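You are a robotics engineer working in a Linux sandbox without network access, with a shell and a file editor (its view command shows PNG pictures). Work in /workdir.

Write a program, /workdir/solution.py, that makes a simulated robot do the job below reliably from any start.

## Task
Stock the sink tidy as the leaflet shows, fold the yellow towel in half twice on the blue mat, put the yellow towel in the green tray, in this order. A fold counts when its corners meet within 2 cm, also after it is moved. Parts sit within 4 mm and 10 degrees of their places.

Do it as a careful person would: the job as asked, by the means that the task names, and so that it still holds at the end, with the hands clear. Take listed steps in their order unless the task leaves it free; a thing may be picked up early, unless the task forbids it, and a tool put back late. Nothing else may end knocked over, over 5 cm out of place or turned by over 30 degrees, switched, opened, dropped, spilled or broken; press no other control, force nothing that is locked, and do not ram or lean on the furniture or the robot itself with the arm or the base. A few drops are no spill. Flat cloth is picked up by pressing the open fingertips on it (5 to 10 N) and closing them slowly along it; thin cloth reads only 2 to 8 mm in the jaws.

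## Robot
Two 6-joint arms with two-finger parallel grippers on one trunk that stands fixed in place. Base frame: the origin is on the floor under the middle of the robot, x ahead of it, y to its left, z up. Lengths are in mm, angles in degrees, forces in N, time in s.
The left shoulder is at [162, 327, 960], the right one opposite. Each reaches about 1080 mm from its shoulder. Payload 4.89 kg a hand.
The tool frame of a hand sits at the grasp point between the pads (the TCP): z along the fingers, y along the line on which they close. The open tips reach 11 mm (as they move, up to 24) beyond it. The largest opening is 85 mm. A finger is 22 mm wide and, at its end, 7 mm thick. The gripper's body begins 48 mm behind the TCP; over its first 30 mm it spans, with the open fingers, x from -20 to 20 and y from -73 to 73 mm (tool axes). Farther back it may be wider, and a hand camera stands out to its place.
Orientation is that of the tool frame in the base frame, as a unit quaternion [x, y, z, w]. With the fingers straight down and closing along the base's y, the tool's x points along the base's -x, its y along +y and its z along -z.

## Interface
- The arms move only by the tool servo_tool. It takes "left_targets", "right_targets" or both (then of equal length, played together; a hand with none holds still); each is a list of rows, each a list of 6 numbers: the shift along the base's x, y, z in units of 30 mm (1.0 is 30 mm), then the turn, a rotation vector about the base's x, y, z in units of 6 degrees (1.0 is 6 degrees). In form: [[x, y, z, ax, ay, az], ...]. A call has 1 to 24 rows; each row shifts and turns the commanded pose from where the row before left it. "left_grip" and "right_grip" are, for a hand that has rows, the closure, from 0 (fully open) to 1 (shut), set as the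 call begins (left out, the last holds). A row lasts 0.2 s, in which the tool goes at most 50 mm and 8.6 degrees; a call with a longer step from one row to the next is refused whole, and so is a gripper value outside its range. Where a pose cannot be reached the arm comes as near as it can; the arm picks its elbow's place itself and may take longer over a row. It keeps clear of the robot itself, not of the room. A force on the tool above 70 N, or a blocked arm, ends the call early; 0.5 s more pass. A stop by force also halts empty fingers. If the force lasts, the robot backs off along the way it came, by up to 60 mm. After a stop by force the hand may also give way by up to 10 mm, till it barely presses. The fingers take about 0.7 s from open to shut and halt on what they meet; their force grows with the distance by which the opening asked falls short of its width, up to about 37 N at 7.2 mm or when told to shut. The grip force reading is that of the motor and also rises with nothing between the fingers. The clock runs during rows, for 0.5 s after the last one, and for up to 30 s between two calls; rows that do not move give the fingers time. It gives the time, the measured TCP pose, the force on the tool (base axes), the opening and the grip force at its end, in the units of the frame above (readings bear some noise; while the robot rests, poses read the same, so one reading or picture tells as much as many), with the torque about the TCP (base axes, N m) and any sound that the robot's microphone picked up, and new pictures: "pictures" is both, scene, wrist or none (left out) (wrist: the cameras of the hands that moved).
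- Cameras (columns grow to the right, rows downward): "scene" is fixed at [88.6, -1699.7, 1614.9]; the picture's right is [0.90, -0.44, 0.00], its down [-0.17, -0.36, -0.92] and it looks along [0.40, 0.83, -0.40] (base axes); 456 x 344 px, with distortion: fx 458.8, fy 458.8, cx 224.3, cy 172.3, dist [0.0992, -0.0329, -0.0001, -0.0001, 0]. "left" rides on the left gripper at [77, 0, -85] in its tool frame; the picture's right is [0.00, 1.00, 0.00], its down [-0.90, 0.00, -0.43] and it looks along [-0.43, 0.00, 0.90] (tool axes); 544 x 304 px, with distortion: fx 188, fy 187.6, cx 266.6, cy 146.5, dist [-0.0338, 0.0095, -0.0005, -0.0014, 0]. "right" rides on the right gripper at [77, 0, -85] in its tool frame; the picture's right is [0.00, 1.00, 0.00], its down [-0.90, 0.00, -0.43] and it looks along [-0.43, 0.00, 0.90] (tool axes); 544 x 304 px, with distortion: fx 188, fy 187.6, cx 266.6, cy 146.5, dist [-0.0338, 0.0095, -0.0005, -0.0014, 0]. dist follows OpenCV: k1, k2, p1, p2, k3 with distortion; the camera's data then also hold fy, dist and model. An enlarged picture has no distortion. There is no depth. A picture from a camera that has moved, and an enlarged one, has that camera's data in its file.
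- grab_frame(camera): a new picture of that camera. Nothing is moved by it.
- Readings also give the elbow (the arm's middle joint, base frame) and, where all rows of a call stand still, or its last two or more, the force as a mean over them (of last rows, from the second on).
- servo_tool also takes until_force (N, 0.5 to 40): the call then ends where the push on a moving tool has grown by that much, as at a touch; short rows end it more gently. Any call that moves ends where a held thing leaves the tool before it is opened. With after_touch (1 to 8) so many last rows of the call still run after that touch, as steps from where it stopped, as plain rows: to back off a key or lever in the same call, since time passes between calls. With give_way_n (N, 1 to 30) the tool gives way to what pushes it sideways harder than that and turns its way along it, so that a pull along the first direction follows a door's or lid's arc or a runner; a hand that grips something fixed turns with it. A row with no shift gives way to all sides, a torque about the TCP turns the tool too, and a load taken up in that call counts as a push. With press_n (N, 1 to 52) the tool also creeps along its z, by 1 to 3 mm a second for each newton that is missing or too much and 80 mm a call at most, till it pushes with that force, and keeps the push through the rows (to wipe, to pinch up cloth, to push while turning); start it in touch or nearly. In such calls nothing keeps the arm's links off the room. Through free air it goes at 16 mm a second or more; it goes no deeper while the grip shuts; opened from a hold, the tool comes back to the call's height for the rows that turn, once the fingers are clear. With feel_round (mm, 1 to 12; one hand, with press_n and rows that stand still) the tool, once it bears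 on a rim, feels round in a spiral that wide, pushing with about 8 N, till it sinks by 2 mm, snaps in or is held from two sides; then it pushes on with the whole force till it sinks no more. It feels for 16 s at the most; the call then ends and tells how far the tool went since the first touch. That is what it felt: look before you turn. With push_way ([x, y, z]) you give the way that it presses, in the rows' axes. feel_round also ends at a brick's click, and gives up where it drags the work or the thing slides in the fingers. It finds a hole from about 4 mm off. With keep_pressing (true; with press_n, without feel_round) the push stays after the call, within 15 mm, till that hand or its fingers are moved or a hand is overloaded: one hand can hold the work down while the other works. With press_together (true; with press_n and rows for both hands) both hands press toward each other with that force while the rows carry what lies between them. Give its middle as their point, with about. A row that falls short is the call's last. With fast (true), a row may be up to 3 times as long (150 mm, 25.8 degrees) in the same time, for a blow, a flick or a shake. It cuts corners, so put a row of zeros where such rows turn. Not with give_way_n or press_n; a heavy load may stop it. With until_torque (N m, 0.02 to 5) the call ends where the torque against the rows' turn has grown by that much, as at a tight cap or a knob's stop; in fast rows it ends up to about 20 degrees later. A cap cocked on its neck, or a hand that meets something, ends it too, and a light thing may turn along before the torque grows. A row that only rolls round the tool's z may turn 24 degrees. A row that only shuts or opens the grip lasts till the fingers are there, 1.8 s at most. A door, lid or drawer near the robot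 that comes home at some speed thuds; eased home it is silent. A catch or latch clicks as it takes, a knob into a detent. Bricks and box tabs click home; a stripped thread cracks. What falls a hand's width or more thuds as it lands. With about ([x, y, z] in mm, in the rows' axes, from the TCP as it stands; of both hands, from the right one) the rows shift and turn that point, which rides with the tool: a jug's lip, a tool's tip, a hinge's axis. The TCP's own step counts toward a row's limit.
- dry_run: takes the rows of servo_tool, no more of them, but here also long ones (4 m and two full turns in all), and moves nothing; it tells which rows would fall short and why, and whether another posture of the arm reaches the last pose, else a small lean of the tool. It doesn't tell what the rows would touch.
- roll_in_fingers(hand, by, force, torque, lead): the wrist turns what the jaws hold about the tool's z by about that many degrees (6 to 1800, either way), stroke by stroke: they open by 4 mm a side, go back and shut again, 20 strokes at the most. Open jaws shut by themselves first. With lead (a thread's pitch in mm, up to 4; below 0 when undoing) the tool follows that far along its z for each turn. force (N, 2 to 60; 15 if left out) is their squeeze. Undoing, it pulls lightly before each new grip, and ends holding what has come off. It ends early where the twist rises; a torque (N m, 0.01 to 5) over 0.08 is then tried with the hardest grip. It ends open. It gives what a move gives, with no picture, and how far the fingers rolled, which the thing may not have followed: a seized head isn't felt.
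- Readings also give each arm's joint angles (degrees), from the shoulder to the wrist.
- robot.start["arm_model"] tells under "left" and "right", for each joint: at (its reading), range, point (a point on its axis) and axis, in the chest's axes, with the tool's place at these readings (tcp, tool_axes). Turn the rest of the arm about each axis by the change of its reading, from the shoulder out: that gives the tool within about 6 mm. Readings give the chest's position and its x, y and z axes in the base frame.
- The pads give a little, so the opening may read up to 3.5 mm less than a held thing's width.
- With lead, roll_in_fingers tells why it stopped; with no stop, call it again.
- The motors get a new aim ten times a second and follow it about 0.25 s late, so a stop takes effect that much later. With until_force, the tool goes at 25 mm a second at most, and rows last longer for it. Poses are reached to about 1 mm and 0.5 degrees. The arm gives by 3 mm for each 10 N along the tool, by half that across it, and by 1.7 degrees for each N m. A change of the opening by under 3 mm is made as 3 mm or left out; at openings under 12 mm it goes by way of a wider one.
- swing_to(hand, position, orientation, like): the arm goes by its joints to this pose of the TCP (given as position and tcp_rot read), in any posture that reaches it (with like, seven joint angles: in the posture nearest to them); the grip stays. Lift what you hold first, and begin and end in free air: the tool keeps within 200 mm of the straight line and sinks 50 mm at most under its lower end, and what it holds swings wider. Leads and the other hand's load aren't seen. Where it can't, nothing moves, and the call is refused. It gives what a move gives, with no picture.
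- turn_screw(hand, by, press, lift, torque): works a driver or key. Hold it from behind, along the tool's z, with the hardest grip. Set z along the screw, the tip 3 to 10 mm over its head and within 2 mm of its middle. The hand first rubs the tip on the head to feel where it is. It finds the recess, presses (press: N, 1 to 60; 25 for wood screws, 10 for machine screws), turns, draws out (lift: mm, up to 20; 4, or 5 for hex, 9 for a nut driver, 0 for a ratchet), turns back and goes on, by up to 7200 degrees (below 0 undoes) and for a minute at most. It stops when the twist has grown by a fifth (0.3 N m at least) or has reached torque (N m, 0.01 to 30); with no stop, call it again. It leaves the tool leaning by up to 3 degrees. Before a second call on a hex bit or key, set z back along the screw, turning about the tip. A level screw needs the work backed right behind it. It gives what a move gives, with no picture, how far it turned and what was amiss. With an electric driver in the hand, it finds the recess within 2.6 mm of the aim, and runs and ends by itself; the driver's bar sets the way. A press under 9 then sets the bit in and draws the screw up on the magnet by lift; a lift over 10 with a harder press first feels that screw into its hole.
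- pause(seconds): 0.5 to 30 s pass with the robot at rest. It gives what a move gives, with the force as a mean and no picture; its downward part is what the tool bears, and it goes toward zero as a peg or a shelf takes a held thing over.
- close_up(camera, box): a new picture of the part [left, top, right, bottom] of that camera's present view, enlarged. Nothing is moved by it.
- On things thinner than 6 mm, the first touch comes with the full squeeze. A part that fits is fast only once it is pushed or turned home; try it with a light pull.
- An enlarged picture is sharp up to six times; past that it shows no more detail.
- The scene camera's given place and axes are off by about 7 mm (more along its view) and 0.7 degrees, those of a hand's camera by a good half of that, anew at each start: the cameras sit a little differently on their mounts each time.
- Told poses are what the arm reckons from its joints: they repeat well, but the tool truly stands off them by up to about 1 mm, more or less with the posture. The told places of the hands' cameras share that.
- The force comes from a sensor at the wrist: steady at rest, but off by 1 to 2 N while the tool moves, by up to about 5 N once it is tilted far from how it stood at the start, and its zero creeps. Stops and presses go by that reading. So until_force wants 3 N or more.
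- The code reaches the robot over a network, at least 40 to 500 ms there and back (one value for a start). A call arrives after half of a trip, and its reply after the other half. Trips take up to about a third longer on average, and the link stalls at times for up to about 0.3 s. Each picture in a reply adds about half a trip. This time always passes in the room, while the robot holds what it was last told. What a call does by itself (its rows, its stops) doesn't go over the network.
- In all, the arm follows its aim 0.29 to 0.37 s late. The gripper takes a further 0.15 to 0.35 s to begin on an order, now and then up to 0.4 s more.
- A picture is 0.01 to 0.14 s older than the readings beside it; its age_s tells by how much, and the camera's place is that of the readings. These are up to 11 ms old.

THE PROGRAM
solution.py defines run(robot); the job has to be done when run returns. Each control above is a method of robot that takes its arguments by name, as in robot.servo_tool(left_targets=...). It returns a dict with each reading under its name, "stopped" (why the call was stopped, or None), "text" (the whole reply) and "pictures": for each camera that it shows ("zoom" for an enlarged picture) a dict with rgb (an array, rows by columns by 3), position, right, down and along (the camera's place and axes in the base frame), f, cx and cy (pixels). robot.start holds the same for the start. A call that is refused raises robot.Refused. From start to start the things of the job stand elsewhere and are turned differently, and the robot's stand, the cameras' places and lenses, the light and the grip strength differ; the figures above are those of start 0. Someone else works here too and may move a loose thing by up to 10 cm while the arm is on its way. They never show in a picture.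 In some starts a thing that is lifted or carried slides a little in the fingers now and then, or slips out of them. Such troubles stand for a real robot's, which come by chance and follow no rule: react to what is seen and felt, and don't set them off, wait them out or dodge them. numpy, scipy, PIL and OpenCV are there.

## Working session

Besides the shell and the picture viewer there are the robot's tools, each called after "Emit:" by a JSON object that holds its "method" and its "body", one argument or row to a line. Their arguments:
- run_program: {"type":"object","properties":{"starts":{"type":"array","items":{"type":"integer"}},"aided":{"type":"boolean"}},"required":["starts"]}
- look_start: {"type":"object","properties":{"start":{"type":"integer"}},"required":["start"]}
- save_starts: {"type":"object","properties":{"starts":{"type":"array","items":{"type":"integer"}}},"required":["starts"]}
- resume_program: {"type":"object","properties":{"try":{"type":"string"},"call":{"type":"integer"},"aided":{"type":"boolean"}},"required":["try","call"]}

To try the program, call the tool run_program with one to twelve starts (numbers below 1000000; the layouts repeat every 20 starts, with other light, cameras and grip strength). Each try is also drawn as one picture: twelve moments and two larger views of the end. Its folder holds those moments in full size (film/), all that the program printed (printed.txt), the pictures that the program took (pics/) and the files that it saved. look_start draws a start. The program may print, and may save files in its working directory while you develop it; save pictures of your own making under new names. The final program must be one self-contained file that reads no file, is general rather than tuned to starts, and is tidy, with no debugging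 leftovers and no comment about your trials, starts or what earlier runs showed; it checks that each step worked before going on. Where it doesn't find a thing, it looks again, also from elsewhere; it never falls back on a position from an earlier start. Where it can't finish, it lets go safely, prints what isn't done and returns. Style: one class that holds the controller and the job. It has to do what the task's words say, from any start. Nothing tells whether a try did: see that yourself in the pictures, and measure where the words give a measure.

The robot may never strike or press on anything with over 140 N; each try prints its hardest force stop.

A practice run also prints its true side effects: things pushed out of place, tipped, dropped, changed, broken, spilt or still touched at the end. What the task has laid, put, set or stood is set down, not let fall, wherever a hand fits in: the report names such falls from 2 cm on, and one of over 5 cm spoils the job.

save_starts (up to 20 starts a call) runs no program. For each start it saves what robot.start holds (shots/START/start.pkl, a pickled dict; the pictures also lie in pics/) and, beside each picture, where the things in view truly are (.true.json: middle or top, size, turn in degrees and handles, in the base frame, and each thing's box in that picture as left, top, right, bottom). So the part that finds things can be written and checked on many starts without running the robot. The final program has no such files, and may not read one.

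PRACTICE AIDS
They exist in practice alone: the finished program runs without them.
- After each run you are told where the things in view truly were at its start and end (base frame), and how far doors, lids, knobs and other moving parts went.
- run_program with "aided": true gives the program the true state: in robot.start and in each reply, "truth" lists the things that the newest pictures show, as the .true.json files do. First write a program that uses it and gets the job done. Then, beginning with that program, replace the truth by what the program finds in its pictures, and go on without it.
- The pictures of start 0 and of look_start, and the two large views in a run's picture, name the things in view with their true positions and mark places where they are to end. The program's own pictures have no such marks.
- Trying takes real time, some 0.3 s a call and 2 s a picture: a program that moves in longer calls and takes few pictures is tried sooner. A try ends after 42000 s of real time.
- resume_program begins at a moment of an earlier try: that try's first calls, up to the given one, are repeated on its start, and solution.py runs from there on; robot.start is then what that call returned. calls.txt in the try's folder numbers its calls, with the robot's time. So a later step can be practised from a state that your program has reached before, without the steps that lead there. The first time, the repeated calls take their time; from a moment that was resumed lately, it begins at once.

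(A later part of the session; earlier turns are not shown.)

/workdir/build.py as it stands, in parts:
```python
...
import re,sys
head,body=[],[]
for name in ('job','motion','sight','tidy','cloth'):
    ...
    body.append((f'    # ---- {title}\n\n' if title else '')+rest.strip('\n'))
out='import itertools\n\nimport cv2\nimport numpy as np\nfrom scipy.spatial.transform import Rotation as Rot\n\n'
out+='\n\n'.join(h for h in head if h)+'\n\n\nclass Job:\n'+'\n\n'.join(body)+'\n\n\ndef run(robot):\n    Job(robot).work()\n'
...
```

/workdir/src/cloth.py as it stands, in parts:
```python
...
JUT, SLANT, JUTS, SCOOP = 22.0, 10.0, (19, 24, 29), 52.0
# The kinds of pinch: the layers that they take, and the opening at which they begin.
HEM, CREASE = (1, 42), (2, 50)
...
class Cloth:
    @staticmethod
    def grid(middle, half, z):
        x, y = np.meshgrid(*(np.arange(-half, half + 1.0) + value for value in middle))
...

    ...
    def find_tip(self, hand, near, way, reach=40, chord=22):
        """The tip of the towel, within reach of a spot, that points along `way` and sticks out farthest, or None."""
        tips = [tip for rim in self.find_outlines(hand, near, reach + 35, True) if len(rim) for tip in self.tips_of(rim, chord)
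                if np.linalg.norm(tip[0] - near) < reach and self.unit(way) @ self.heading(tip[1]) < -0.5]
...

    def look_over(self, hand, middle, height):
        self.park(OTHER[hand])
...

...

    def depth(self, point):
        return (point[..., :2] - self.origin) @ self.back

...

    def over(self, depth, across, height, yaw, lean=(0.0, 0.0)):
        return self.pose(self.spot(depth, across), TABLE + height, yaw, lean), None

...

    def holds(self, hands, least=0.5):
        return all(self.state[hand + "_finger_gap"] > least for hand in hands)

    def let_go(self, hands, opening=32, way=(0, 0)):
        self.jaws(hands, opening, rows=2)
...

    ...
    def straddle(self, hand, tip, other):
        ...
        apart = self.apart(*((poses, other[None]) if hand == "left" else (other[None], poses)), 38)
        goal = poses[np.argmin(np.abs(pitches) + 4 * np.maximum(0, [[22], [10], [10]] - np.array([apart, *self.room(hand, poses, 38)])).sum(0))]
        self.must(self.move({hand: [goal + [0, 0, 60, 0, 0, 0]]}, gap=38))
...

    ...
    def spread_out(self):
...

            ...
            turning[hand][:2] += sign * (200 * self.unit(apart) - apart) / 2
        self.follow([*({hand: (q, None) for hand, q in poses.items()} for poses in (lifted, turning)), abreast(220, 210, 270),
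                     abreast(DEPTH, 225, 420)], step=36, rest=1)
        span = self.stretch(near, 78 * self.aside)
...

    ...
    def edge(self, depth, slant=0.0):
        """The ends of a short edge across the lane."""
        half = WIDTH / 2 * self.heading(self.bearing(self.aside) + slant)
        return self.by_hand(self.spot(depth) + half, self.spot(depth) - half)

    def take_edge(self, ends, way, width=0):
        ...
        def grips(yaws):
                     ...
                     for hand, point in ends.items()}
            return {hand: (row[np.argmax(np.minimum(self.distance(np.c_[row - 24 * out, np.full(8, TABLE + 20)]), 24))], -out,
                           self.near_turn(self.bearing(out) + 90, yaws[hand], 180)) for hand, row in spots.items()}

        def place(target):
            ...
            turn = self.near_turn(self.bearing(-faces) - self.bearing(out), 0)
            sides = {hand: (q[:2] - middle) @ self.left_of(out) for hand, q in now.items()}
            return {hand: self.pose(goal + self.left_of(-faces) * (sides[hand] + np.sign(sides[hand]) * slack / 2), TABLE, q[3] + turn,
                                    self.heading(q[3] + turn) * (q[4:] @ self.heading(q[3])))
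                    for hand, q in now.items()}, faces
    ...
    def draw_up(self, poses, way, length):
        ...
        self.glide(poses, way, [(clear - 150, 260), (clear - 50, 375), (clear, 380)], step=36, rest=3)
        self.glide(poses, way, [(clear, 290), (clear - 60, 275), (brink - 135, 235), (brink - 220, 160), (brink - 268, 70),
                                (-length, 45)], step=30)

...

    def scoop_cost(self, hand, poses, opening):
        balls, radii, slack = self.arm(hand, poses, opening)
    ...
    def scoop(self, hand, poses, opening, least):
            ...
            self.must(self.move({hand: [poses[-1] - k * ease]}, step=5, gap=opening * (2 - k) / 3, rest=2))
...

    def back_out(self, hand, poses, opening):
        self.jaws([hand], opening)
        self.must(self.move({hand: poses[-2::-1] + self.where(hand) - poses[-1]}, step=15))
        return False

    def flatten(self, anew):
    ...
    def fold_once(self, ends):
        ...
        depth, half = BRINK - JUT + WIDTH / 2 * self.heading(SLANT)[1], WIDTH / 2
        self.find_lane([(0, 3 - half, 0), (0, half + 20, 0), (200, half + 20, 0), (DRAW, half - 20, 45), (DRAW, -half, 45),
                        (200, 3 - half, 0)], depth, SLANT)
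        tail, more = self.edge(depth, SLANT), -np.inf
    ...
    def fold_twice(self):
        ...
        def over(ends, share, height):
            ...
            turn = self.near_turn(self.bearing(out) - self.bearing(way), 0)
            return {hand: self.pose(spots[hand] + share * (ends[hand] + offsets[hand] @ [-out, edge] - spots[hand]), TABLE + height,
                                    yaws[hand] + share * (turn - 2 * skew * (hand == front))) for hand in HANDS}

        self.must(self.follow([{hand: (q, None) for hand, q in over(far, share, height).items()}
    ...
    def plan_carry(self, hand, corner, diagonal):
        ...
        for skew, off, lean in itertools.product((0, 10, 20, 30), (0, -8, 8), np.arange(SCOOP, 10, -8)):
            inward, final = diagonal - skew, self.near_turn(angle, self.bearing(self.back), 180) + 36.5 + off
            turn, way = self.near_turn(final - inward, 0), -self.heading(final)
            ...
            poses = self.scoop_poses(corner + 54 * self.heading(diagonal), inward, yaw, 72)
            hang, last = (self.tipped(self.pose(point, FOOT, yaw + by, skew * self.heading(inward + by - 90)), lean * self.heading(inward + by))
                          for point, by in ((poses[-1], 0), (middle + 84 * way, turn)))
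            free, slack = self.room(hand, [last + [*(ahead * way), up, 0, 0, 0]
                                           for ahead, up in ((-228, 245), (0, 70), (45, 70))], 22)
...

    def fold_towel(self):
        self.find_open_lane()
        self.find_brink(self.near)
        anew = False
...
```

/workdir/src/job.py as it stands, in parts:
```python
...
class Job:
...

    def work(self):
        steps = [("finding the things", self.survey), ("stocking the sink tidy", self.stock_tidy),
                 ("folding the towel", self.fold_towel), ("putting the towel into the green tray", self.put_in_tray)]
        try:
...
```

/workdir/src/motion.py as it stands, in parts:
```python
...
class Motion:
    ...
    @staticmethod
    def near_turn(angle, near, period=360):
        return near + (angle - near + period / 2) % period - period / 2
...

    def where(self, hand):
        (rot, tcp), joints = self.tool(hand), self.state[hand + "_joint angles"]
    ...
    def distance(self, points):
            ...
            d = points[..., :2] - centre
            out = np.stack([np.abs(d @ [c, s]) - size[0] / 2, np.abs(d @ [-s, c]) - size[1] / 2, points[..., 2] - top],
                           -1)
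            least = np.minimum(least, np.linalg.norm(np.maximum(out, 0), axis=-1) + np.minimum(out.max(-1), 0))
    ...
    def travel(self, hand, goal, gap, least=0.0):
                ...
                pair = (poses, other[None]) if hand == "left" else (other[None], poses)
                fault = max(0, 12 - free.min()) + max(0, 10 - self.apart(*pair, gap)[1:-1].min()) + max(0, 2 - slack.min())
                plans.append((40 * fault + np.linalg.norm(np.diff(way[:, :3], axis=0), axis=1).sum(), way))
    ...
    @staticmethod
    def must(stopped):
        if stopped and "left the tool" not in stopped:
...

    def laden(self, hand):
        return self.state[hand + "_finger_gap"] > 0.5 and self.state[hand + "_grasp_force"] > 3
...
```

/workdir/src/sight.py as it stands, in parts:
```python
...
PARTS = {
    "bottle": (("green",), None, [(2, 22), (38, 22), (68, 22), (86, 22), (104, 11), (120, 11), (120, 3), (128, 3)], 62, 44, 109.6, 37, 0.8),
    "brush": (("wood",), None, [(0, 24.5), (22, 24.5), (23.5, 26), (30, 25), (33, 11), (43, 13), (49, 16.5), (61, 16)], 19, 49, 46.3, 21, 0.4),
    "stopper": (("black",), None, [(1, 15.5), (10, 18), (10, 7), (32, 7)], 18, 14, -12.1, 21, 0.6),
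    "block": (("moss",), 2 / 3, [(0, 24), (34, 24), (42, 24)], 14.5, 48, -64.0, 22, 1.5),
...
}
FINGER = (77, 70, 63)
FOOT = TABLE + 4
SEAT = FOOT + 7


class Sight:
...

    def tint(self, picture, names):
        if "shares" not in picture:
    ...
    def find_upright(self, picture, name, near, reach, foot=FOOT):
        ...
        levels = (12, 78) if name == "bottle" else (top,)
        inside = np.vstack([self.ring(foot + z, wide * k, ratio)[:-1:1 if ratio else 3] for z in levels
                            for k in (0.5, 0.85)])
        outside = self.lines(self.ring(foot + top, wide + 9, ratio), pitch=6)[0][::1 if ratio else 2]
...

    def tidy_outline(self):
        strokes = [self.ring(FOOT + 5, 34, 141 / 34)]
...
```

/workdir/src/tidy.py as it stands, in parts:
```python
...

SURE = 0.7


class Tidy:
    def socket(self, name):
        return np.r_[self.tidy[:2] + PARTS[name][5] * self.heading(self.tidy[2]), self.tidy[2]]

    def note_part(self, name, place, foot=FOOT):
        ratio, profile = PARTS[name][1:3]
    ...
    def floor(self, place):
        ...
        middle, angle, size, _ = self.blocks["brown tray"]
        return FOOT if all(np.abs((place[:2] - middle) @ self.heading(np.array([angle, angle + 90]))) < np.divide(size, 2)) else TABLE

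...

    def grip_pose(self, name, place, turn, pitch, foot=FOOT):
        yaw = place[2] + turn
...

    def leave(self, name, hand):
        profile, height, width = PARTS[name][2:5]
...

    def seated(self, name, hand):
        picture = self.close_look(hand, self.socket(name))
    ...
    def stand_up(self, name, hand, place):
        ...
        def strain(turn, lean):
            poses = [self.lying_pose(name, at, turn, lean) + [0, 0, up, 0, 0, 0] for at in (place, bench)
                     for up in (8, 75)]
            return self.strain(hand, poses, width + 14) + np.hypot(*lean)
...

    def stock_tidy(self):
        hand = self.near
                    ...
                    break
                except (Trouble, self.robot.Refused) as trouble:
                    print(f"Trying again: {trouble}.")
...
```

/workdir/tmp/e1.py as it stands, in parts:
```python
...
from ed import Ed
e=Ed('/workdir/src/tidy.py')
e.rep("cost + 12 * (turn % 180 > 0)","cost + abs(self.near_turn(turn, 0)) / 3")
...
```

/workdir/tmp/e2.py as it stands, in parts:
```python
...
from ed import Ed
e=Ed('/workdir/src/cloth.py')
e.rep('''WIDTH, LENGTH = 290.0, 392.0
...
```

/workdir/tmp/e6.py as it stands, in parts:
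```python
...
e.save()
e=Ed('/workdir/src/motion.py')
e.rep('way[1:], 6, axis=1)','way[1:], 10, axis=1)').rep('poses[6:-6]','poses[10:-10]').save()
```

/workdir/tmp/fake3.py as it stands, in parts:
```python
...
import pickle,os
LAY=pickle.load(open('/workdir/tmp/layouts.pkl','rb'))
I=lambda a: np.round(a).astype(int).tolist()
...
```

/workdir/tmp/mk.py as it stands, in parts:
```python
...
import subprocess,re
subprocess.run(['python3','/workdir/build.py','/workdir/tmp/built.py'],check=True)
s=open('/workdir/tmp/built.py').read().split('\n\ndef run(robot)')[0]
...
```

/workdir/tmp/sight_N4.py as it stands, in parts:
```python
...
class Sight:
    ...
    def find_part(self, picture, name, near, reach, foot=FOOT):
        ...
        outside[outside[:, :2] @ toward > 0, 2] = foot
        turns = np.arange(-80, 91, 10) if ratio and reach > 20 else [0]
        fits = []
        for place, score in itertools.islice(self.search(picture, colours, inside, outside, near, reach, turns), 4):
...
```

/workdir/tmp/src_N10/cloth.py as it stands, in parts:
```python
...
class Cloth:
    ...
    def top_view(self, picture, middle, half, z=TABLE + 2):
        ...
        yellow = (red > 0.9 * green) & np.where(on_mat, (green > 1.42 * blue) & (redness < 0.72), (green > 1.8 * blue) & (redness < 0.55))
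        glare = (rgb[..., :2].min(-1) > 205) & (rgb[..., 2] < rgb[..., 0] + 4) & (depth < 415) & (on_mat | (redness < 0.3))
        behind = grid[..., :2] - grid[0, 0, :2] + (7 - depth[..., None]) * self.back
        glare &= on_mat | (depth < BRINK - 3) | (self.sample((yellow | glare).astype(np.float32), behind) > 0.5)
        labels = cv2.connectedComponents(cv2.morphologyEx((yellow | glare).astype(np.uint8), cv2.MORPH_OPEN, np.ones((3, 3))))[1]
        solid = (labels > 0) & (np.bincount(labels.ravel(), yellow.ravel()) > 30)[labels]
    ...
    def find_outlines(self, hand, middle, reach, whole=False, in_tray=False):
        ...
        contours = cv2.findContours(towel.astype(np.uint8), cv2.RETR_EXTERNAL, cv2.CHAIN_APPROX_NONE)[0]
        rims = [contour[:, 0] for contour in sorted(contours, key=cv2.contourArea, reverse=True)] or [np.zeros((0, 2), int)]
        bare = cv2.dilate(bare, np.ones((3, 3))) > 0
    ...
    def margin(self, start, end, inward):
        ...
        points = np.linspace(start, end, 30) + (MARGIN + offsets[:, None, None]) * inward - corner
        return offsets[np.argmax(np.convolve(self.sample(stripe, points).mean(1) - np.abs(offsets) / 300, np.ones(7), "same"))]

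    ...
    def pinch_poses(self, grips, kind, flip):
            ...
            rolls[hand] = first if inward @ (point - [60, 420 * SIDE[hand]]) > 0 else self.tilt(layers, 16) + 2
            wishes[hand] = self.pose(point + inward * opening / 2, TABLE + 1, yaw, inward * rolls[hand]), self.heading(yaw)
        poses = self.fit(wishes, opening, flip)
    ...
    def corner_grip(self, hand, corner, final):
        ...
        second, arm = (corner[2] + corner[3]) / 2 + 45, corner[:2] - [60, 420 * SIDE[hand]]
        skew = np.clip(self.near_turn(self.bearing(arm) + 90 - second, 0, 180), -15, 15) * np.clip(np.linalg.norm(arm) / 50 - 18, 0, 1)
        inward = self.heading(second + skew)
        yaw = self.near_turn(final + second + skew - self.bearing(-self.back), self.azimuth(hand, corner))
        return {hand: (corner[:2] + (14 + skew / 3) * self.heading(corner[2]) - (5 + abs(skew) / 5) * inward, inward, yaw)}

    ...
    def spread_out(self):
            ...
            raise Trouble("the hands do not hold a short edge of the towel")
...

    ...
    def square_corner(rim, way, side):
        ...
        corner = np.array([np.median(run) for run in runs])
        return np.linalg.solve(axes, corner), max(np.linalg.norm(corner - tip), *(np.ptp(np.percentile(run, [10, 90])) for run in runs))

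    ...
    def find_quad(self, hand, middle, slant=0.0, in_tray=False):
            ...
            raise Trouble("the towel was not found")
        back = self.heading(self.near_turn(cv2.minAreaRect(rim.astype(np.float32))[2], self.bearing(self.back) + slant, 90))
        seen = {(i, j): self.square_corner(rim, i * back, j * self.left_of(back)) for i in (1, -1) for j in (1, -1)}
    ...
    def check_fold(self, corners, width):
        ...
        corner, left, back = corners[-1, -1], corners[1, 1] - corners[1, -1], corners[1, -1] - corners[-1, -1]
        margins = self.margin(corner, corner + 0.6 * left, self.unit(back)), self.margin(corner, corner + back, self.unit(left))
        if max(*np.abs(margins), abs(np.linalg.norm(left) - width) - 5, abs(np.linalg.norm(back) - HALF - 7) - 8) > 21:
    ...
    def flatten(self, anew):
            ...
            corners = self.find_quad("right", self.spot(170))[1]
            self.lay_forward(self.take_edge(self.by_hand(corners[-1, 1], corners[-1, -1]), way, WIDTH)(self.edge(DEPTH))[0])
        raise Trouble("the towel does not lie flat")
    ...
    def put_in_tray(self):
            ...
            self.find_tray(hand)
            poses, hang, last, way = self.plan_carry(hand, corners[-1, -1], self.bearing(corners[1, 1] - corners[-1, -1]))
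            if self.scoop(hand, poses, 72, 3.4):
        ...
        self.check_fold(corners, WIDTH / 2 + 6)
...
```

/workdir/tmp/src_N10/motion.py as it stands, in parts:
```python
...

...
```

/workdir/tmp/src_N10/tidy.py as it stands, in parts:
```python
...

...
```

```bash
cd /workdir && cat > tmp/e3.py <<'E'
import sys,re; sys.path.insert(0,'/workdir/tmp')
from ed import Ed
def R(e,a,b):
    """replaces a stretch whose white space may differ"""
    pat=r'\s+'.join(map(re.escape,a.split())); m=re.findall(pat,e.s); assert len(m)==1,(len(m),a)
    e.s=re.sub(pat,lambda _:b,e.s)
e=Ed('/workdir/src/motion.py')
R(e,"elbow = base + along * part[:, None] + np.cross(along, across) * np.sqrt(np.maximum(425 ** 2 - part ** 2, 0))[:, None]",
"""bend = np.sqrt(np.maximum(425 ** 2 - part ** 2, 0))
        elbow = base + along * part[:, None] + np.cross(along, across) * bend[:, None]""")
R(e,"out = np.stack([np.abs(d @ [c, s]) - size[0] / 2, np.abs(d @ [-s, c]) - size[1] / 2, points[..., 2] - top], -1)",
"""out = np.stack([np.abs(d @ [c, s]) - size[0] / 2, np.abs(d @ [-s, c]) - size[1] / 2,
                            points[..., 2] - top], -1)""")
R(e,'''return "fell short" if max(np.linalg.norm((self.where(hand) - ways[hand][-1])[:3]) for hand in ways) > 15 else None''',
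"""miss = max(np.linalg.norm((self.where(hand) - ways[hand][-1])[:3]) for hand in ways)
                return "fell short" if miss > 15 else None""")
R(e,"lean, tilt, turn = (a.ravel() for a in np.meshgrid(np.arange(-36.0, 64, 4), tilts, np.arange(-360, 361, 180) if flip else 0))",
"""turns = np.arange(-360, 361, 180) if flip else 0
        lean, tilt, turn = (a.ravel() for a in np.meshgrid(np.arange(-36.0, 64, 4), tilts, turns))""")
R(e,"k = np.argmin(first[i] + second[j] + 2 * np.maximum(0, [[10], [22]] - self.apart(left[i], right[j], gap)).sum(0))",
"""crowding = np.maximum(0, [[10], [22]] - self.apart(left[i], right[j], gap)).sum(0)
        k = np.argmin(first[i] + second[j] + 2 * crowding)""")
R(e,"fault = max(0, 12 - free.min()) + max(0, 10 - self.apart(*pair, gap)[1:-1].min()) + max(0, 2 - slack.min())",
"""apart = self.apart(*pair, gap)[1:-1]
                fault = max(0, 12 - free.min()) + max(0, 10 - apart.min()) + max(0, 2 - slack.min())""")
for name,doc in (("near_turn(angle, near, period=360)","The angle that lies nearest to `near` and a whole number of periods from this one."),
    ("where(self, hand)","A hand's present pose."),("must(stopped)","Insists that a move was not stopped."),
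    ("laden(self, hand)","Whether the jaws squeeze something.")):
    e.rep(f"    def {name}:\n",f'    def {name}:\n        """{doc}"""\n')
e.save()
e=Ed('/workdir/src/sight.py')
R(e,'''seen = (np.asarray(points, float) - picture["position"]) @ np.c_[picture["right"], picture["down"], picture["along"]]''',
'''axes = np.c_[picture["right"], picture["down"], picture["along"]]
        seen = (np.asarray(points, float) - picture["position"]) @ axes''')
R(e,"tries = tries[(np.abs((tries[:, :2] - self.origin) @ np.c_[self.back, self.aside] - (205, 0)) < (215, 490)).all(1)]",
"""on_mat = (tries[:, :2] - self.origin) @ np.c_[self.back, self.aside]
        tries = tries[(np.abs(on_mat - (205, 0)) < (215, 490)).all(1)]""")
R(e,"hidden = (out < np.interp(z, *np.transpose(profile), left=-1, right=-1) - 0.3) | (z < sunk) & (out > self.extent(name)[1] / 2 + 1)",
"""hidden = out < np.interp(z, *np.transpose(profile), left=-1, right=-1) - 0.3
        hidden |= (z < sunk) & (out > self.extent(name)[1] / 2 + 1)""")
R(e,"inside = np.vstack([self.ring(foot + z, wide * k, ratio)[:-1:1 if ratio else 3] for z in levels for k in (0.5, 0.85)])",
"""inside = np.vstack([self.ring(foot + z, wide * k, ratio)[:-1:1 if ratio else 3]
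                            for z in levels for k in (0.5, 0.85)])""")
R(e,"starts = self.search(picture, colours, inside, outside, near, reach, np.arange(-80, 91, 10) if ratio and reach > 20 else [0])",
"""turns = np.arange(-80, 91, 10) if ratio and reach > 20 else [0]
        starts = self.search(picture, colours, inside, outside, near, reach, turns)""")
R(e,'''shares = {"bottle": (0.06, 0.2, 0.58, 0.7), "brush": (0.45, 0.7, 0.9), "block": (0.1, 0.4, 0.7)}.get(name, (0.15, 0.5, 0.85))
inside = np.array([((share - 0.5) * high, k * np.interp(share * high, *np.transpose(profile)), FOOT + thick * (1 if ratio else 0.6))
for share in shares for k in (-0.75, 0, 0.75)])''',
'''shares = {"bottle": (0.06, 0.2, 0.58, 0.7), "brush": (0.45, 0.7, 0.9), "block": (0.1, 0.4, 0.7)}
        level = FOOT + thick * (1 if ratio else 0.6)
        inside = np.array([((share - 0.5) * high, k * np.interp(share * high, *np.transpose(profile)), level)
                           for share in shares.get(name, (0.15, 0.5, 0.85)) for k in (-0.75, 0, 0.75)])''')
R(e,"strokes.append(self.ring(FOOT + rim, wide + extra, ratio and (wide * ratio + extra) / (wide + extra), middle))",
"""shape = ratio and (wide * ratio + extra) / (wide + extra)
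                strokes.append(self.ring(FOOT + rim, wide + extra, shape, middle))""")
R(e,'''place, score = next(self.search(picture, ("white", "glare"), inside, outside, near, 150, np.arange(-88, 90, 4), 0.8))''',
'''turns = np.arange(-88, 90, 4)
        place, score = next(self.search(picture, ("white", "glare"), inside, outside, near, 150, turns, 0.8))''')
R(e,'''layers = np.dstack([self.tint(picture, colours) for colours in names] + [picture["rgb"].mean(-1, np.float32)])''',
'''brightness = picture["rgb"].mean(-1, np.float32)
                layers = np.dstack([self.tint(picture, colours) for colours in names] + [brightness])''')
R(e,'''share = (self.sample(picture["clear"], pixels) / np.linalg.norm((grid - picture["position"]) / 500, axis=-1) ** 4)[..., None]''',
'''away = np.linalg.norm((grid - picture["position"]) / 500, axis=-1)
                share = (self.sample(picture["clear"], pixels) / away ** 4)[..., None]''')
R(e,"seen[..., 1] = np.minimum(seen[..., 1], self.sample(layers, self.project(picture, grid + 26 * UP))[..., 1])",
"""at_rim = self.sample(layers, self.project(picture, grid + 26 * UP))
                seen[..., 1] = np.minimum(seen[..., 1], at_rim[..., 1])""")
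e.rep("(128, 3)], 62,","(128, 3)],\n               62,").rep("(61, 16)], 19,","(61, 16)],\n              19,")
e.rep('FINGER = (77, 70, 63)\nFOOT = TABLE + 4\nSEAT = FOOT + 7\n',"FINGER = (77, 70, 63)\n# The heights of a tray's floor and of a socket's floor.\nFOOT = TABLE + 4\nSEAT = FOOT + 7\n")
for name,doc in (("tint(self, picture, names)","How surely each pixel of a picture has one of these colours."),
    ("tidy_outline(self)","The edges of the tidy's plate and of its sockets' rims, in its own frame.")):
    e.rep(f"    def {name}:\n",f'    def {name}:\n        """{doc}"""\n')
e.save()
e=Ed('/workdir/src/tidy.py')
R(e,"return FOOT if all(np.abs((place[:2] - middle) @ self.heading(np.array([angle, angle + 90]))) < np.divide(size, 2)) else TABLE",
"""off = np.abs((place[:2] - middle) @ self.heading(np.array([angle, angle + 90])))
        return FOOT if all(2 * off < size) else TABLE""")
R(e,"self.must(self.move({hand: [self.grip_pose(name, spot, turn, pitch, high) for spot in (start, end)]}, step=11, rest=1))",
"""way = [self.grip_pose(name, spot, turn, pitch, high) for spot in (start, end)]
        self.must(self.move({hand: way}, step=11, rest=1))""")
R(e,"spots = self.origin + 65 * self.back + np.outer((middle - self.origin) @ self.aside + np.arange(-300, 301, 10), self.aside)",
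"""across = (middle - self.origin) @ self.aside + np.arange(-300, 301, 10)
        spots = self.origin + 65 * self.back + np.outer(across, self.aside)""")
R(e,"poses = [self.lying_pose(name, at, turn, lean) + [0, 0, up, 0, 0, 0] for at in (place, bench) for up in (8, 75)]",
"""poses = [self.lying_pose(name, at, turn, lean) + [0, 0, up, 0, 0, 0]
                     for at in (place, bench) for up in (8, 75)]""")
R(e,"start, end = self.lying_pose(name, place, turn, lean), self.lying_pose(name, bench, turn, lean) - [0, 0, FOOT - TABLE, 0, 0, 0]",
"""start = self.lying_pose(name, place, turn, lean)
        end = self.lying_pose(name, bench, turn, lean) - [0, 0, FOOT - TABLE, 0, 0, 0]""")
R(e,"under = np.linspace(start, end, 20)[:, None, :3] + self.ring(-self.extent(name)[0] / 2, self.extent(name)[2] / 2 + 12)",
"""thick, _, high = self.extent(name)
        under = np.linspace(start, end, 20)[:, None, :3] + self.ring(-thick / 2, high / 2 + 12)""")
R(e,"self.move({hand: [self.where(hand) - [0, 0, self.where(hand)[2] - FOOT, 0, 0, 0]]}, step=5, until_force=5)",
"""now = self.where(hand)
                        self.move({hand: [np.r_[now[:2], FOOT, now[3:]]]}, step=5, until_force=5)""")
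e.rep("SURE = 0.7\n","# The least merit of a sighting that counts.\nSURE = 0.7\n")
for name,doc in (("socket(self, name)","The place [x, y, yaw] of a part's socket."),
    ("note_part(self, name, place, foot=FOOT)","Notes where a part stands, as a thing to keep clear of and as a place to which it can go back."),
    ("grip_pose(self, name, place, turn, pitch, foot=FOOT)","The pose that grips a part which stands at a place, with its foot so high."),
    ("leave(self, name, hand)","Lets a standing part go, and lifts the fingers over it."),
    ("seated(self, name, hand)","Whether the part is seen to stand in its socket."),
    ("stock_tidy(self)","Sets the parts into their sockets one by one. After a mishap it looks at everything anew."),):
    e.rep(f"    def {name}:\n",f'    def {name}:\n        """{doc}"""\n')
e.save()
e=Ed('/workdir/src/cloth.py')
R(e,"glare = (rgb[..., :2].min(-1) > 205) & (rgb[..., 2] < rgb[..., 0] + 4) & (depth < 415) & (on_mat | (redness < 0.3))",
"""glare = (rgb[..., :2].min(-1) > 205) & (rgb[..., 2] < rgb[..., 0] + 4)
        glare &= (depth < 415) & (on_mat | (redness < 0.3))""")
R(e,"labels = cv2.connectedComponents(cv2.morphologyEx((yellow | glare).astype(np.uint8), cv2.MORPH_OPEN, np.ones((3, 3))))[1]",
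"""smooth = cv2.morphologyEx((yellow | glare).astype(np.uint8), cv2.MORPH_OPEN, np.ones((3, 3)))
        labels = cv2.connectedComponents(smooth)[1]""")
R(e,"""rims = [contour[:, 0] for contour in sorted(contours, key=cv2.contourArea, reverse=True)] or [np.zeros((0, 2), int)]""",
"""contours = sorted(contours, key=cv2.contourArea, reverse=True)
        rims = [contour[:, 0] for contour in contours] or [np.zeros((0, 2), int)]""")
R(e,'''return offsets[np.argmax(np.convolve(self.sample(stripe, points).mean(1) - np.abs(offsets) / 300, np.ones(7), "same"))]''',
'''scores = self.sample(stripe, points).mean(1) - np.abs(offsets) / 300
        return offsets[np.argmax(np.convolve(scores, np.ones(7), "same"))]''')
R(e,"tips = [tip for rim in self.find_outlines(hand, near, reach + 35, True) if len(rim) for tip in self.tips_of(rim, chord)",
"""rims = self.find_outlines(hand, near, reach + 35, True)
        tips = [tip for rim in rims if len(rim) for tip in self.tips_of(rim, chord)""")
R(e,"wishes[hand] = self.pose(point + inward * opening / 2, TABLE + 1, yaw, inward * rolls[hand]), self.heading(yaw)",
"""middle = point + inward * opening / 2
            wishes[hand] = self.pose(middle, TABLE + 1, yaw, inward * rolls[hand]), self.heading(yaw)""")
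R(e,"skew = np.clip(self.near_turn(self.bearing(arm) + 90 - second, 0, 180), -15, 15) * np.clip(np.linalg.norm(arm) / 50 - 18, 0, 1)",
"""stretched = np.clip(np.linalg.norm(arm) / 50 - 18, 0, 1)
        skew = np.clip(self.near_turn(self.bearing(arm) + 90 - second, 0, 180), -15, 15) * stretched""")
R(e,"return {hand: (corner[:2] + (14 + skew / 3) * self.heading(corner[2]) - (5 + abs(skew) / 5) * inward, inward, yaw)}",
"""point = corner[:2] + (14 + skew / 3) * self.heading(corner[2]) - (5 + abs(skew) / 5) * inward
        return {hand: (point, inward, yaw)}""")
R(e,"goal = poses[np.argmin(np.abs(pitches) + 4 * np.maximum(0, [[22], [10], [10]] - np.array([apart, *self.room(hand, poses, 38)])).sum(0))]",
"""lack = np.maximum(0, [[22], [10], [10]] - np.array([apart, *self.room(hand, poses, 38)]))
        goal = poses[np.argmin(np.abs(pitches) + 4 * lack.sum(0))]""")
R(e,"self.follow([*({hand: (q, None) for hand, q in poses.items()} for poses in (lifted, turning)), abreast(220, 210, 270), abreast(DEPTH, 225, 420)], step=36, rest=1)",
"""self.follow([*({hand: (q, None) for hand, q in poses.items()} for poses in (lifted, turning)),
                     abreast(220, 210, 270), abreast(DEPTH, 225, 420)], step=36, rest=1)""")
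R(e,"self.lay_forward({hand: q for hand, (q, _) in abreast(DEPTH, np.sqrt((span - 6) ** 2 - sag ** 2), 0).items()}, sag)",
"""level = np.sqrt((span - 6) ** 2 - sag ** 2)
        self.lay_forward({hand: q for hand, (q, _) in abreast(DEPTH, level, 0).items()}, sag)""")
R(e,"return np.linalg.solve(axes, corner), max(np.linalg.norm(corner - tip), *(np.ptp(np.percentile(run, [10, 90])) for run in runs))",
"""flaw = max(np.linalg.norm(corner - tip), *(np.ptp(np.percentile(run, [10, 90])) for run in runs))
        return np.linalg.solve(axes, corner), flaw""")
R(e,"back = self.heading(self.near_turn(cv2.minAreaRect(rim.astype(np.float32))[2], self.bearing(self.back) + slant, 90))",
"""angle = cv2.minAreaRect(rim.astype(np.float32))[2]
        back = self.heading(self.near_turn(angle, self.bearing(self.back) + slant, 90))""")
R(e,"margins = self.margin(corner, corner + 0.6 * left, self.unit(back)), self.margin(corner, corner + back, self.unit(left))",
"""margins = (self.margin(corner, corner + 0.6 * left, self.unit(back)),
                   self.margin(corner, corner + back, self.unit(left)))""")
R(e,"""return {hand: (row[np.argmax(np.minimum(self.distance(np.c_[row - 24 * out, np.full(8, TABLE + 20)]), 24))], -out,
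self.near_turn(self.bearing(out) + 90, yaws[hand], 180)) for hand, row in spots.items()}""",
"""free = {hand: self.distance(np.c_[row - 24 * out, np.full(8, TABLE + 20)]) for hand, row in spots.items()}
            return {hand: (row[np.argmax(np.minimum(free[hand], 24))], -out,
                           self.near_turn(self.bearing(out) + 90, yaws[hand], 180)) for hand, row in spots.items()}""")
R(e,"""sides = {hand: (q[:2] - middle) @ self.left_of(out) for hand, q in now.items()}
return {hand: self.pose(goal + self.left_of(-faces) * (sides[hand] + np.sign(sides[hand]) * slack / 2), TABLE, q[3] + turn,
self.heading(q[3] + turn) * (q[4:] @ self.heading(q[3]))) for hand, q in now.items()}, faces""",
"""poses = {}
            for hand, q in now.items():
                side, pitch = (q[:2] - middle) @ self.left_of(out), q[4:] @ self.heading(q[3])
                point = goal + self.left_of(-faces) * (side + np.sign(side) * slack / 2)
                poses[hand] = self.pose(point, TABLE, q[3] + turn, self.heading(q[3] + turn) * pitch)
            return poses, faces""")
R(e,"self.glide(poses, way, [(clear, 290), (clear - 60, 275), (brink - 135, 235), (brink - 220, 160), (brink - 268, 70), (-length, 45)], step=30)",
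"""self.glide(poses, way, [(clear, 290), (clear - 60, 275), (brink - 135, 235), (brink - 220, 160),
                                (brink - 268, 70), (-length, 45)], step=30)""")
R(e,"self.find_lane([(0, 3 - half, 0), (0, half + 20, 0), (200, half + 20, 0), (DRAW, half - 20, 45), (DRAW, -half, 45), (200, 3 - half, 0)], depth, SLANT)",
"""self.find_lane([(0, 3 - half, 0), (0, half + 20, 0), (200, half + 20, 0), (DRAW, half - 20, 45),
                        (DRAW, -half, 45), (200, 3 - half, 0)], depth, SLANT)""")
R(e,"self.lay_forward(self.take_edge(self.by_hand(corners[-1, 1], corners[-1, -1]), way, WIDTH)(self.edge(DEPTH))[0])",
"""place = self.take_edge(self.by_hand(corners[-1, 1], corners[-1, -1]), way, WIDTH)
            self.lay_forward(place(self.edge(DEPTH))[0])""")
R(e,"""return {hand: self.pose(spots[hand] + share * (ends[hand] + offsets[hand] @ [-out, edge] - spots[hand]), TABLE + height,
yaws[hand] + share * (turn - 2 * skew * (hand == front))) for hand in HANDS}""",
"""return {hand: self.pose(spots[hand] + share * (ends[hand] + offsets[hand] @ [-out, edge] - spots[hand]),
                                    TABLE + height, yaws[hand] + share * (turn - 2 * skew * (hand == front)))
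                    for hand in HANDS}""")
R(e,"""hang, last = (self.tipped(self.pose(point, FOOT, yaw + by, skew * self.heading(inward + by - 90)), lean * self.heading(inward + by))
for point, by in ((poses[-1], 0), (middle + 84 * way, turn)))""",
"""hang, last = (self.tipped(self.pose(point, FOOT, yaw + by, skew * self.heading(inward + by - 90)),
                                      lean * self.heading(inward + by))
                          for point, by in ((poses[-1], 0), (middle + 84 * way, turn)))""")
R(e,"poses, hang, last, way = self.plan_carry(hand, corners[-1, -1], self.bearing(corners[1, 1] - corners[-1, -1]))",
"""diagonal = self.bearing(corners[1, 1] - corners[-1, -1])
            poses, hang, last, way = self.plan_carry(hand, corners[-1, -1], diagonal)""")
R(e,'''corners = self.find_quad(hand, self.blocks["green tray"][0], self.bearing(-way) - 36.5 - self.bearing(self.back), True)[1]''',
'''slant = self.bearing(-way) - DIAGONAL - self.bearing(self.back)
        corners = self.find_quad(hand, self.blocks["green tray"][0], slant, in_tray=True)[1]''')
e.rep("180) + 36.5 + off","180) + DIAGONAL + off")
e.rep("# The kinds of pinch","# The angle between the folded towel's diagonal and its long side.\nDIAGONAL = 36.5\n# The kinds of pinch")
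R(e,"""self.follow([{hand: (self.over(120, (self.where(hand)[:2] - self.spot(0)) @ self.aside, 30, q[3])) for hand, q in now.items()}])""",
"""self.follow([{hand: self.over(120, (self.where(hand)[:2] - self.spot(0)) @ self.aside, 30, q[3])
                              for hand, q in now.items()}])""")
for name,doc in (("grid(middle, half, z)","Level points about a spot, a millimetre apart."),
    ("look_over(self, hand, middle, height)","Brings a hand's camera over a spot, with the other hand out of the way."),
    ("depth(self, point)","How far a point lies behind the mat's front edge."),
    ("over(self, depth, across, height, yaw, lean=(0.0, 0.0))","The wish, as fit takes it, for a pose over a spot of the mat."),
    ("holds(self, hands, least=0.5)","Whether there is cloth between the shut jaws of all these hands."),
    ("let_go(self, hands, opening=32, way=(0, 0))","Lets the cloth go, and lifts the hands, a little along `way`."),
    ("scoop_cost(self, hand, poses, opening)","Like strain, for poses that lie partly below the table's top, in front of it."),
    ("back_out(self, hand, poses, opening)","Opens the jaws and leaves by the way of the scoop."),
    ("fold_towel(self)","Spreads the towel out and folds it twice; up to the first fold, it begins anew after a mishap."),):
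    e.rep(f"    def {name}:\n",f'    def {name}:\n        """{doc}"""\n')
e.rep("def over(self, depth, across, height, yaw, lean=(0.0, 0.0))","def over(self, depth, across, height, yaw)").rep("TABLE + height, yaw, lean), None","TABLE + height, yaw), None")
R(e,"""def find_open_lane(self): self.find_lane([(0, -WIDTH / 2, 0), (0, WIDTH / 2 + 12, 0), (DEPTH, WIDTH / 2 - 12, 0), (DEPTH, -WIDTH / 2 - 22, 0)]) def fold_towel""","def fold_towel")
e.rep("        self.find_open_lane()\n","        half = WIDTH / 2\n        self.find_lane([(0, -half, 0), (0, half + 12, 0), (DEPTH, half - 12, 0), (DEPTH, -half - 22, 0)])\n")
R(e,"""return least < self.state[hand + "_finger_gap"] < 7.5 or self.back_out(hand, poses, opening)""",
"""held = least < self.state[hand + "_finger_gap"] < 7.5
        if not held:
            self.back_out(hand, poses, opening)
        return held""")
e.rep("- poses[-1]}, step=15))\n        return False\n","- poses[-1]}, step=15))\n")
e.save()
e=Ed('/workdir/src/job.py')
e.rep("    def work(self):\n",'    def work(self):\n        """Does the steps in their order, as far as they succeed, and takes the hands clear."""\n')
e.rep("except (Trouble, self.robot.Refused) as trouble","except Exception as trouble",2)
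e.save()
E
python3 tmp/e3.py && python3 tmp/wrap.py src/job.py src/motion.py src/sight.py src/tidy.py src/cloth.py; grep -n "find_open_lane" -r src dev*.py tmp/fake3.py tmp/trial.py; python3 build.py tmp/built.py; awk 'length($0)>120' tmp/built.py; sed -n 1,75p tmp/built.py
```

```text
import itertools

import cv2
import numpy as np
from scipy.spatial.transform import Rotation as Rot

HANDS = ("left", "right")
SIDE = {"left": 1, "right": -1}
OTHER = {"left": "right", "right": "left"}
TABLE = 740.0
TIP = 24.0
DOWN = Rot.from_quat([0, 1, 0, 0])
STILL = [[0.0] * 6]
UP = np.array([0.0, 0.0, 1.0])

# Colours as the hand cameras show them; several for one name cover shade and glare.
COLOURS = {
    "mat": [(105, 122, 130), (110, 140, 165), (62, 72, 72), (200, 220, 232)],
    "brown": [(108, 63, 43), (48, 27, 19), (165, 100, 72), (130, 92, 80)],
    "white": [(165, 146, 122), (95, 85, 72), (190, 184, 175), (205, 187, 160)],
    "wood": [(180, 128, 74), (120, 82, 46), (240, 190, 125)],
    "yellow": [(185, 145, 28), (110, 82, 10), (250, 222, 75)],
    "green": [(58, 115, 52), (28, 52, 18), (100, 150, 95)],
    "moss": [(56, 79, 59), (32, 46, 35), (100, 125, 100)],
    "blue": [(50, 75, 115), (28, 36, 55)],
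    "pink": [(240, 150, 128), (165, 92, 78), (254, 195, 172), (225, 180, 168), (250, 208, 186)],
    "glare": [(254, 246, 224), (254, 228, 205), (245, 242, 235)],
    "black": [(34, 30, 28), (58, 56, 56)],
}
# The parts in the leaflet's order: colours, the ratio of width to length if it is a block, the profile
# (height, radius or half length), the height of the fingertips and the width in the grip, its socket's
# place along the tidy and rim height, and by how much rounded edges make the socket seem too near.
PARTS = {
    "bottle": (("green",), None, [(2, 22), (38, 22), (68, 22), (86, 22), (104, 11), (120, 11), (120, 3), (128, 3)],
               62, 44, 109.6, 37, 0.8),
    "brush": (("wood",), None, [(0, 24.5), (22, 24.5), (23.5, 26), (30, 25), (33, 11), (43, 13), (49, 16.5), (61, 16)],
              19, 49, 46.3, 21, 0.4),
    "stopper": (("black",), None, [(1, 15.5), (10, 18), (10, 7), (32, 7)], 18, 14, -12.1, 21, 0.6),
    "block": (("moss",), 2 / 3, [(0, 24), (34, 24), (42, 24)], 14.5, 48, -64.0, 22, 1.5),
    "soap": (("pink", "glare"), 1 / 2, [(2, 23.5), (38, 23.5)], 19, 48, -115.0, 22, 0.6),
}
FINGER = (77, 70, 63)
# The heights of a tray's floor and of a socket's floor.
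FOOT = TABLE + 4
SEAT = FOOT + 7

# The least merit of a sighting that counts.
SURE = 0.7

# The towel: its size, its length when doubled, how far its white lines run from the hem, and its thickness.
WIDTH, LENGTH, HALF, MARGIN, LAYER = 290.0, 392.0, 202.0, 30.0, 1.06
# Depths count from the mat's front edge: that of the table's edge, and that at which the towel is hung up.
BRINK, DEPTH = -18.5, 275.0
# How far the towel's corner is laid over the table's edge, and at which slant; how far it is slid over it for
# each attempt at a scoop; and the lean of the fingers in a scoop.
JUT, SLANT, JUTS, SCOOP = 22.0, 10.0, (19, 24, 29), 52.0
# The angle between the folded towel's diagonal and its long side.
DIAGONAL = 36.5
# The kinds of pinch: the layers that they take, and the opening at which they begin.
HEM, CREASE = (1, 42), (2, 50)
# How far the hands draw the towel to lay its lower end flat, and its length from them to that end.
DRAW, FREE = 372.0, 375.0


class Job:
    """Stocks the sink tidy, folds the towel twice and lays it into the green tray."""

    def __init__(self, robot):
        self.robot, self.state = robot, dict(robot.start)
        self.mounts = {hand: (np.zeros(4), -1) for hand in HANDS}
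        self.gains, self.blocks, self.parts, self.homes = {}, {}, {}, {}
        self.origin = self.back = self.aside = self.near = self.lane = self.tidy = self.stripes = None

    def work(self):
        """Does the steps in their order, as far as they succeed, and takes the hands clear."""grep: src/__pycache__/cloth.cpython-313.pyc: binary file matches
```

```bash
cd /workdir; python3 - <<'E'
import sys; sys.path.insert(0,'/workdir/tmp')
from ed import Ed
e=Ed('/workdir/build.py')
e.rep("out='import itertools","out=DOC+'import itertools")
e.rep("head,body=[],[]",'''DOC=\'\'\'"""Stocks the sink tidy, folds the yellow towel twice on the blue mat and lays it into the green tray.

Everything is found with the hand cameras. One hand sets the parts into their sockets. Both hands then hang the towel
from a short edge, lay it flat and fold it. Its layers are taken together where a corner juts out over the table's edge.
"""
\'\'\'
head,body=[],[]''')
e.save()
e=Ed('/workdir/src/motion.py')
e.rep("TABLE = 740.0\nTIP = 24.0\n","# The height of the mat, and how far the shut fingertips reach beyond the tool's origin.\nTABLE, TIP = 740.0, 24.0\n").save()
E
python3 tmp/mk.py && (time python3 tmp/fake3.py 0 3 15:1 2>&1 | tail -20 | cut -c1-200); python3 tmp/chk2.py 075 2>&1 | tail -14 | cut -c1-200
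```

```text
0 lane [[760, -126], [760, -171]] free -3 t 200 [50, 64, 67] ([790, -529, 744, -46, 53, 22], 'way', -122, 'lean', 58, 'scoop', 12, 'low', 21)
3 lane [[673, -90], [715, -90]] free 18 t 201 [51, 93, 98] ([1089, -31, 744, 51, 9, 31], 'way', -36, 'lean', 32, 'scoop', 12, 'low', 64)
15:1 lane [[760, 11], [760, -7], [760, -40]] free -20 t 283 [1, 1, 21] ([800, -322, 744, 88, 53, -23], 'way', -168, 'lean', 58, 'scoop', 12, 'low', 21)
075 460 half m 11,  0 w 25 l  -2 true [4, -3]    sp 22
075 461 half m  3, -1 w  1 l  -2 true [7, 2]     sp 13 | quar m  3,  2 w -1 l   1 true [-3, -3]   sp 10 | tray m  4,  8 w  3 l   6 true [-2, 12]   sp 15
075 463 half m  3,  0 w  1 l   0 true [3, -4]    sp 16 | quar m  3,  4 w -1 l  -1 true [5, -2]    sp 14 | tray m 12,  7 w -8 l  13 true [11, 11]   sp 18
075 470 half m  2,  0 w  0 l  -2 true [1, -5]    sp 15 | quar m  2,  2 w  2 l  -2 true [2, -7]    sp 14 | tray m  4,  7 w  3 l   4 true [2, 5]     sp 12
075 471 half m  1, -1 w -1 l  -4 true [-1, -4]   sp 14 | quar m  9,  4 w-13 l   3 true [19, -5]   sp 42 | tray m 10, 12 w  4 l  11 true [8, -3]    sp 29
075 472 half m  4,  0 w  2 l   0 true [-3, -3]   sp 14 | quar m  1,  5 w  7 l   1 true [1, -14]   sp 18
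075 473 half m  1, -1 w  3 l  -3 true [1, 2]     sp 12 | quar m  2,  8 w  0 l   1 true [-2, 4]    sp 10 | tray m  4, 12 w  3 l   6 true [-2, 11]   sp 13
075 474 half m  2, -1 w -1 l  -2 true [-3, -1]   sp 10 | quar m  3,  4 w -2 l  -2 true [5, 2]     sp 14 | tray m  6, 11 w  3 l   6 true [4, 12]    sp 15
075 475 half m-14,  2 w -2 l -19 true [35, 12]   sp 37 | quar m  1,  4 w -2 l -11 true [5, 2]     sp 17 | tray m  0, 11 w  4 l   0 true [0, 13]    sp 34
075 476 half m  2,  0 w -1 l  -2 true [-7, -4]   sp 21 | quar m  2,  2 w -2 l   0 true [-7, 2]    sp 12 | tray m  5,  7 w  3 l   8 true [-7, 10]   sp 15
075 477 half m  3,  0 w  1 l   0 true [3, 3]     sp 13 | quar m  2,  4 w -1 l   1 true [-1, -7]   sp 13 | tray m  4,  7 w  2 l   7 true [-4, 6]    sp 12
075 478 half m  1,  0 w  1 l  -3 true [1, -3]    sp 14 | quar m  3,  2 w -1 l  -1 true [3, -9]    sp 14 | tray m  3,  4 w -3 l  -4 true [-1, 3]    sp 10
real	0m11.000s
user	0m10.463s
sys	0m0.673s
```

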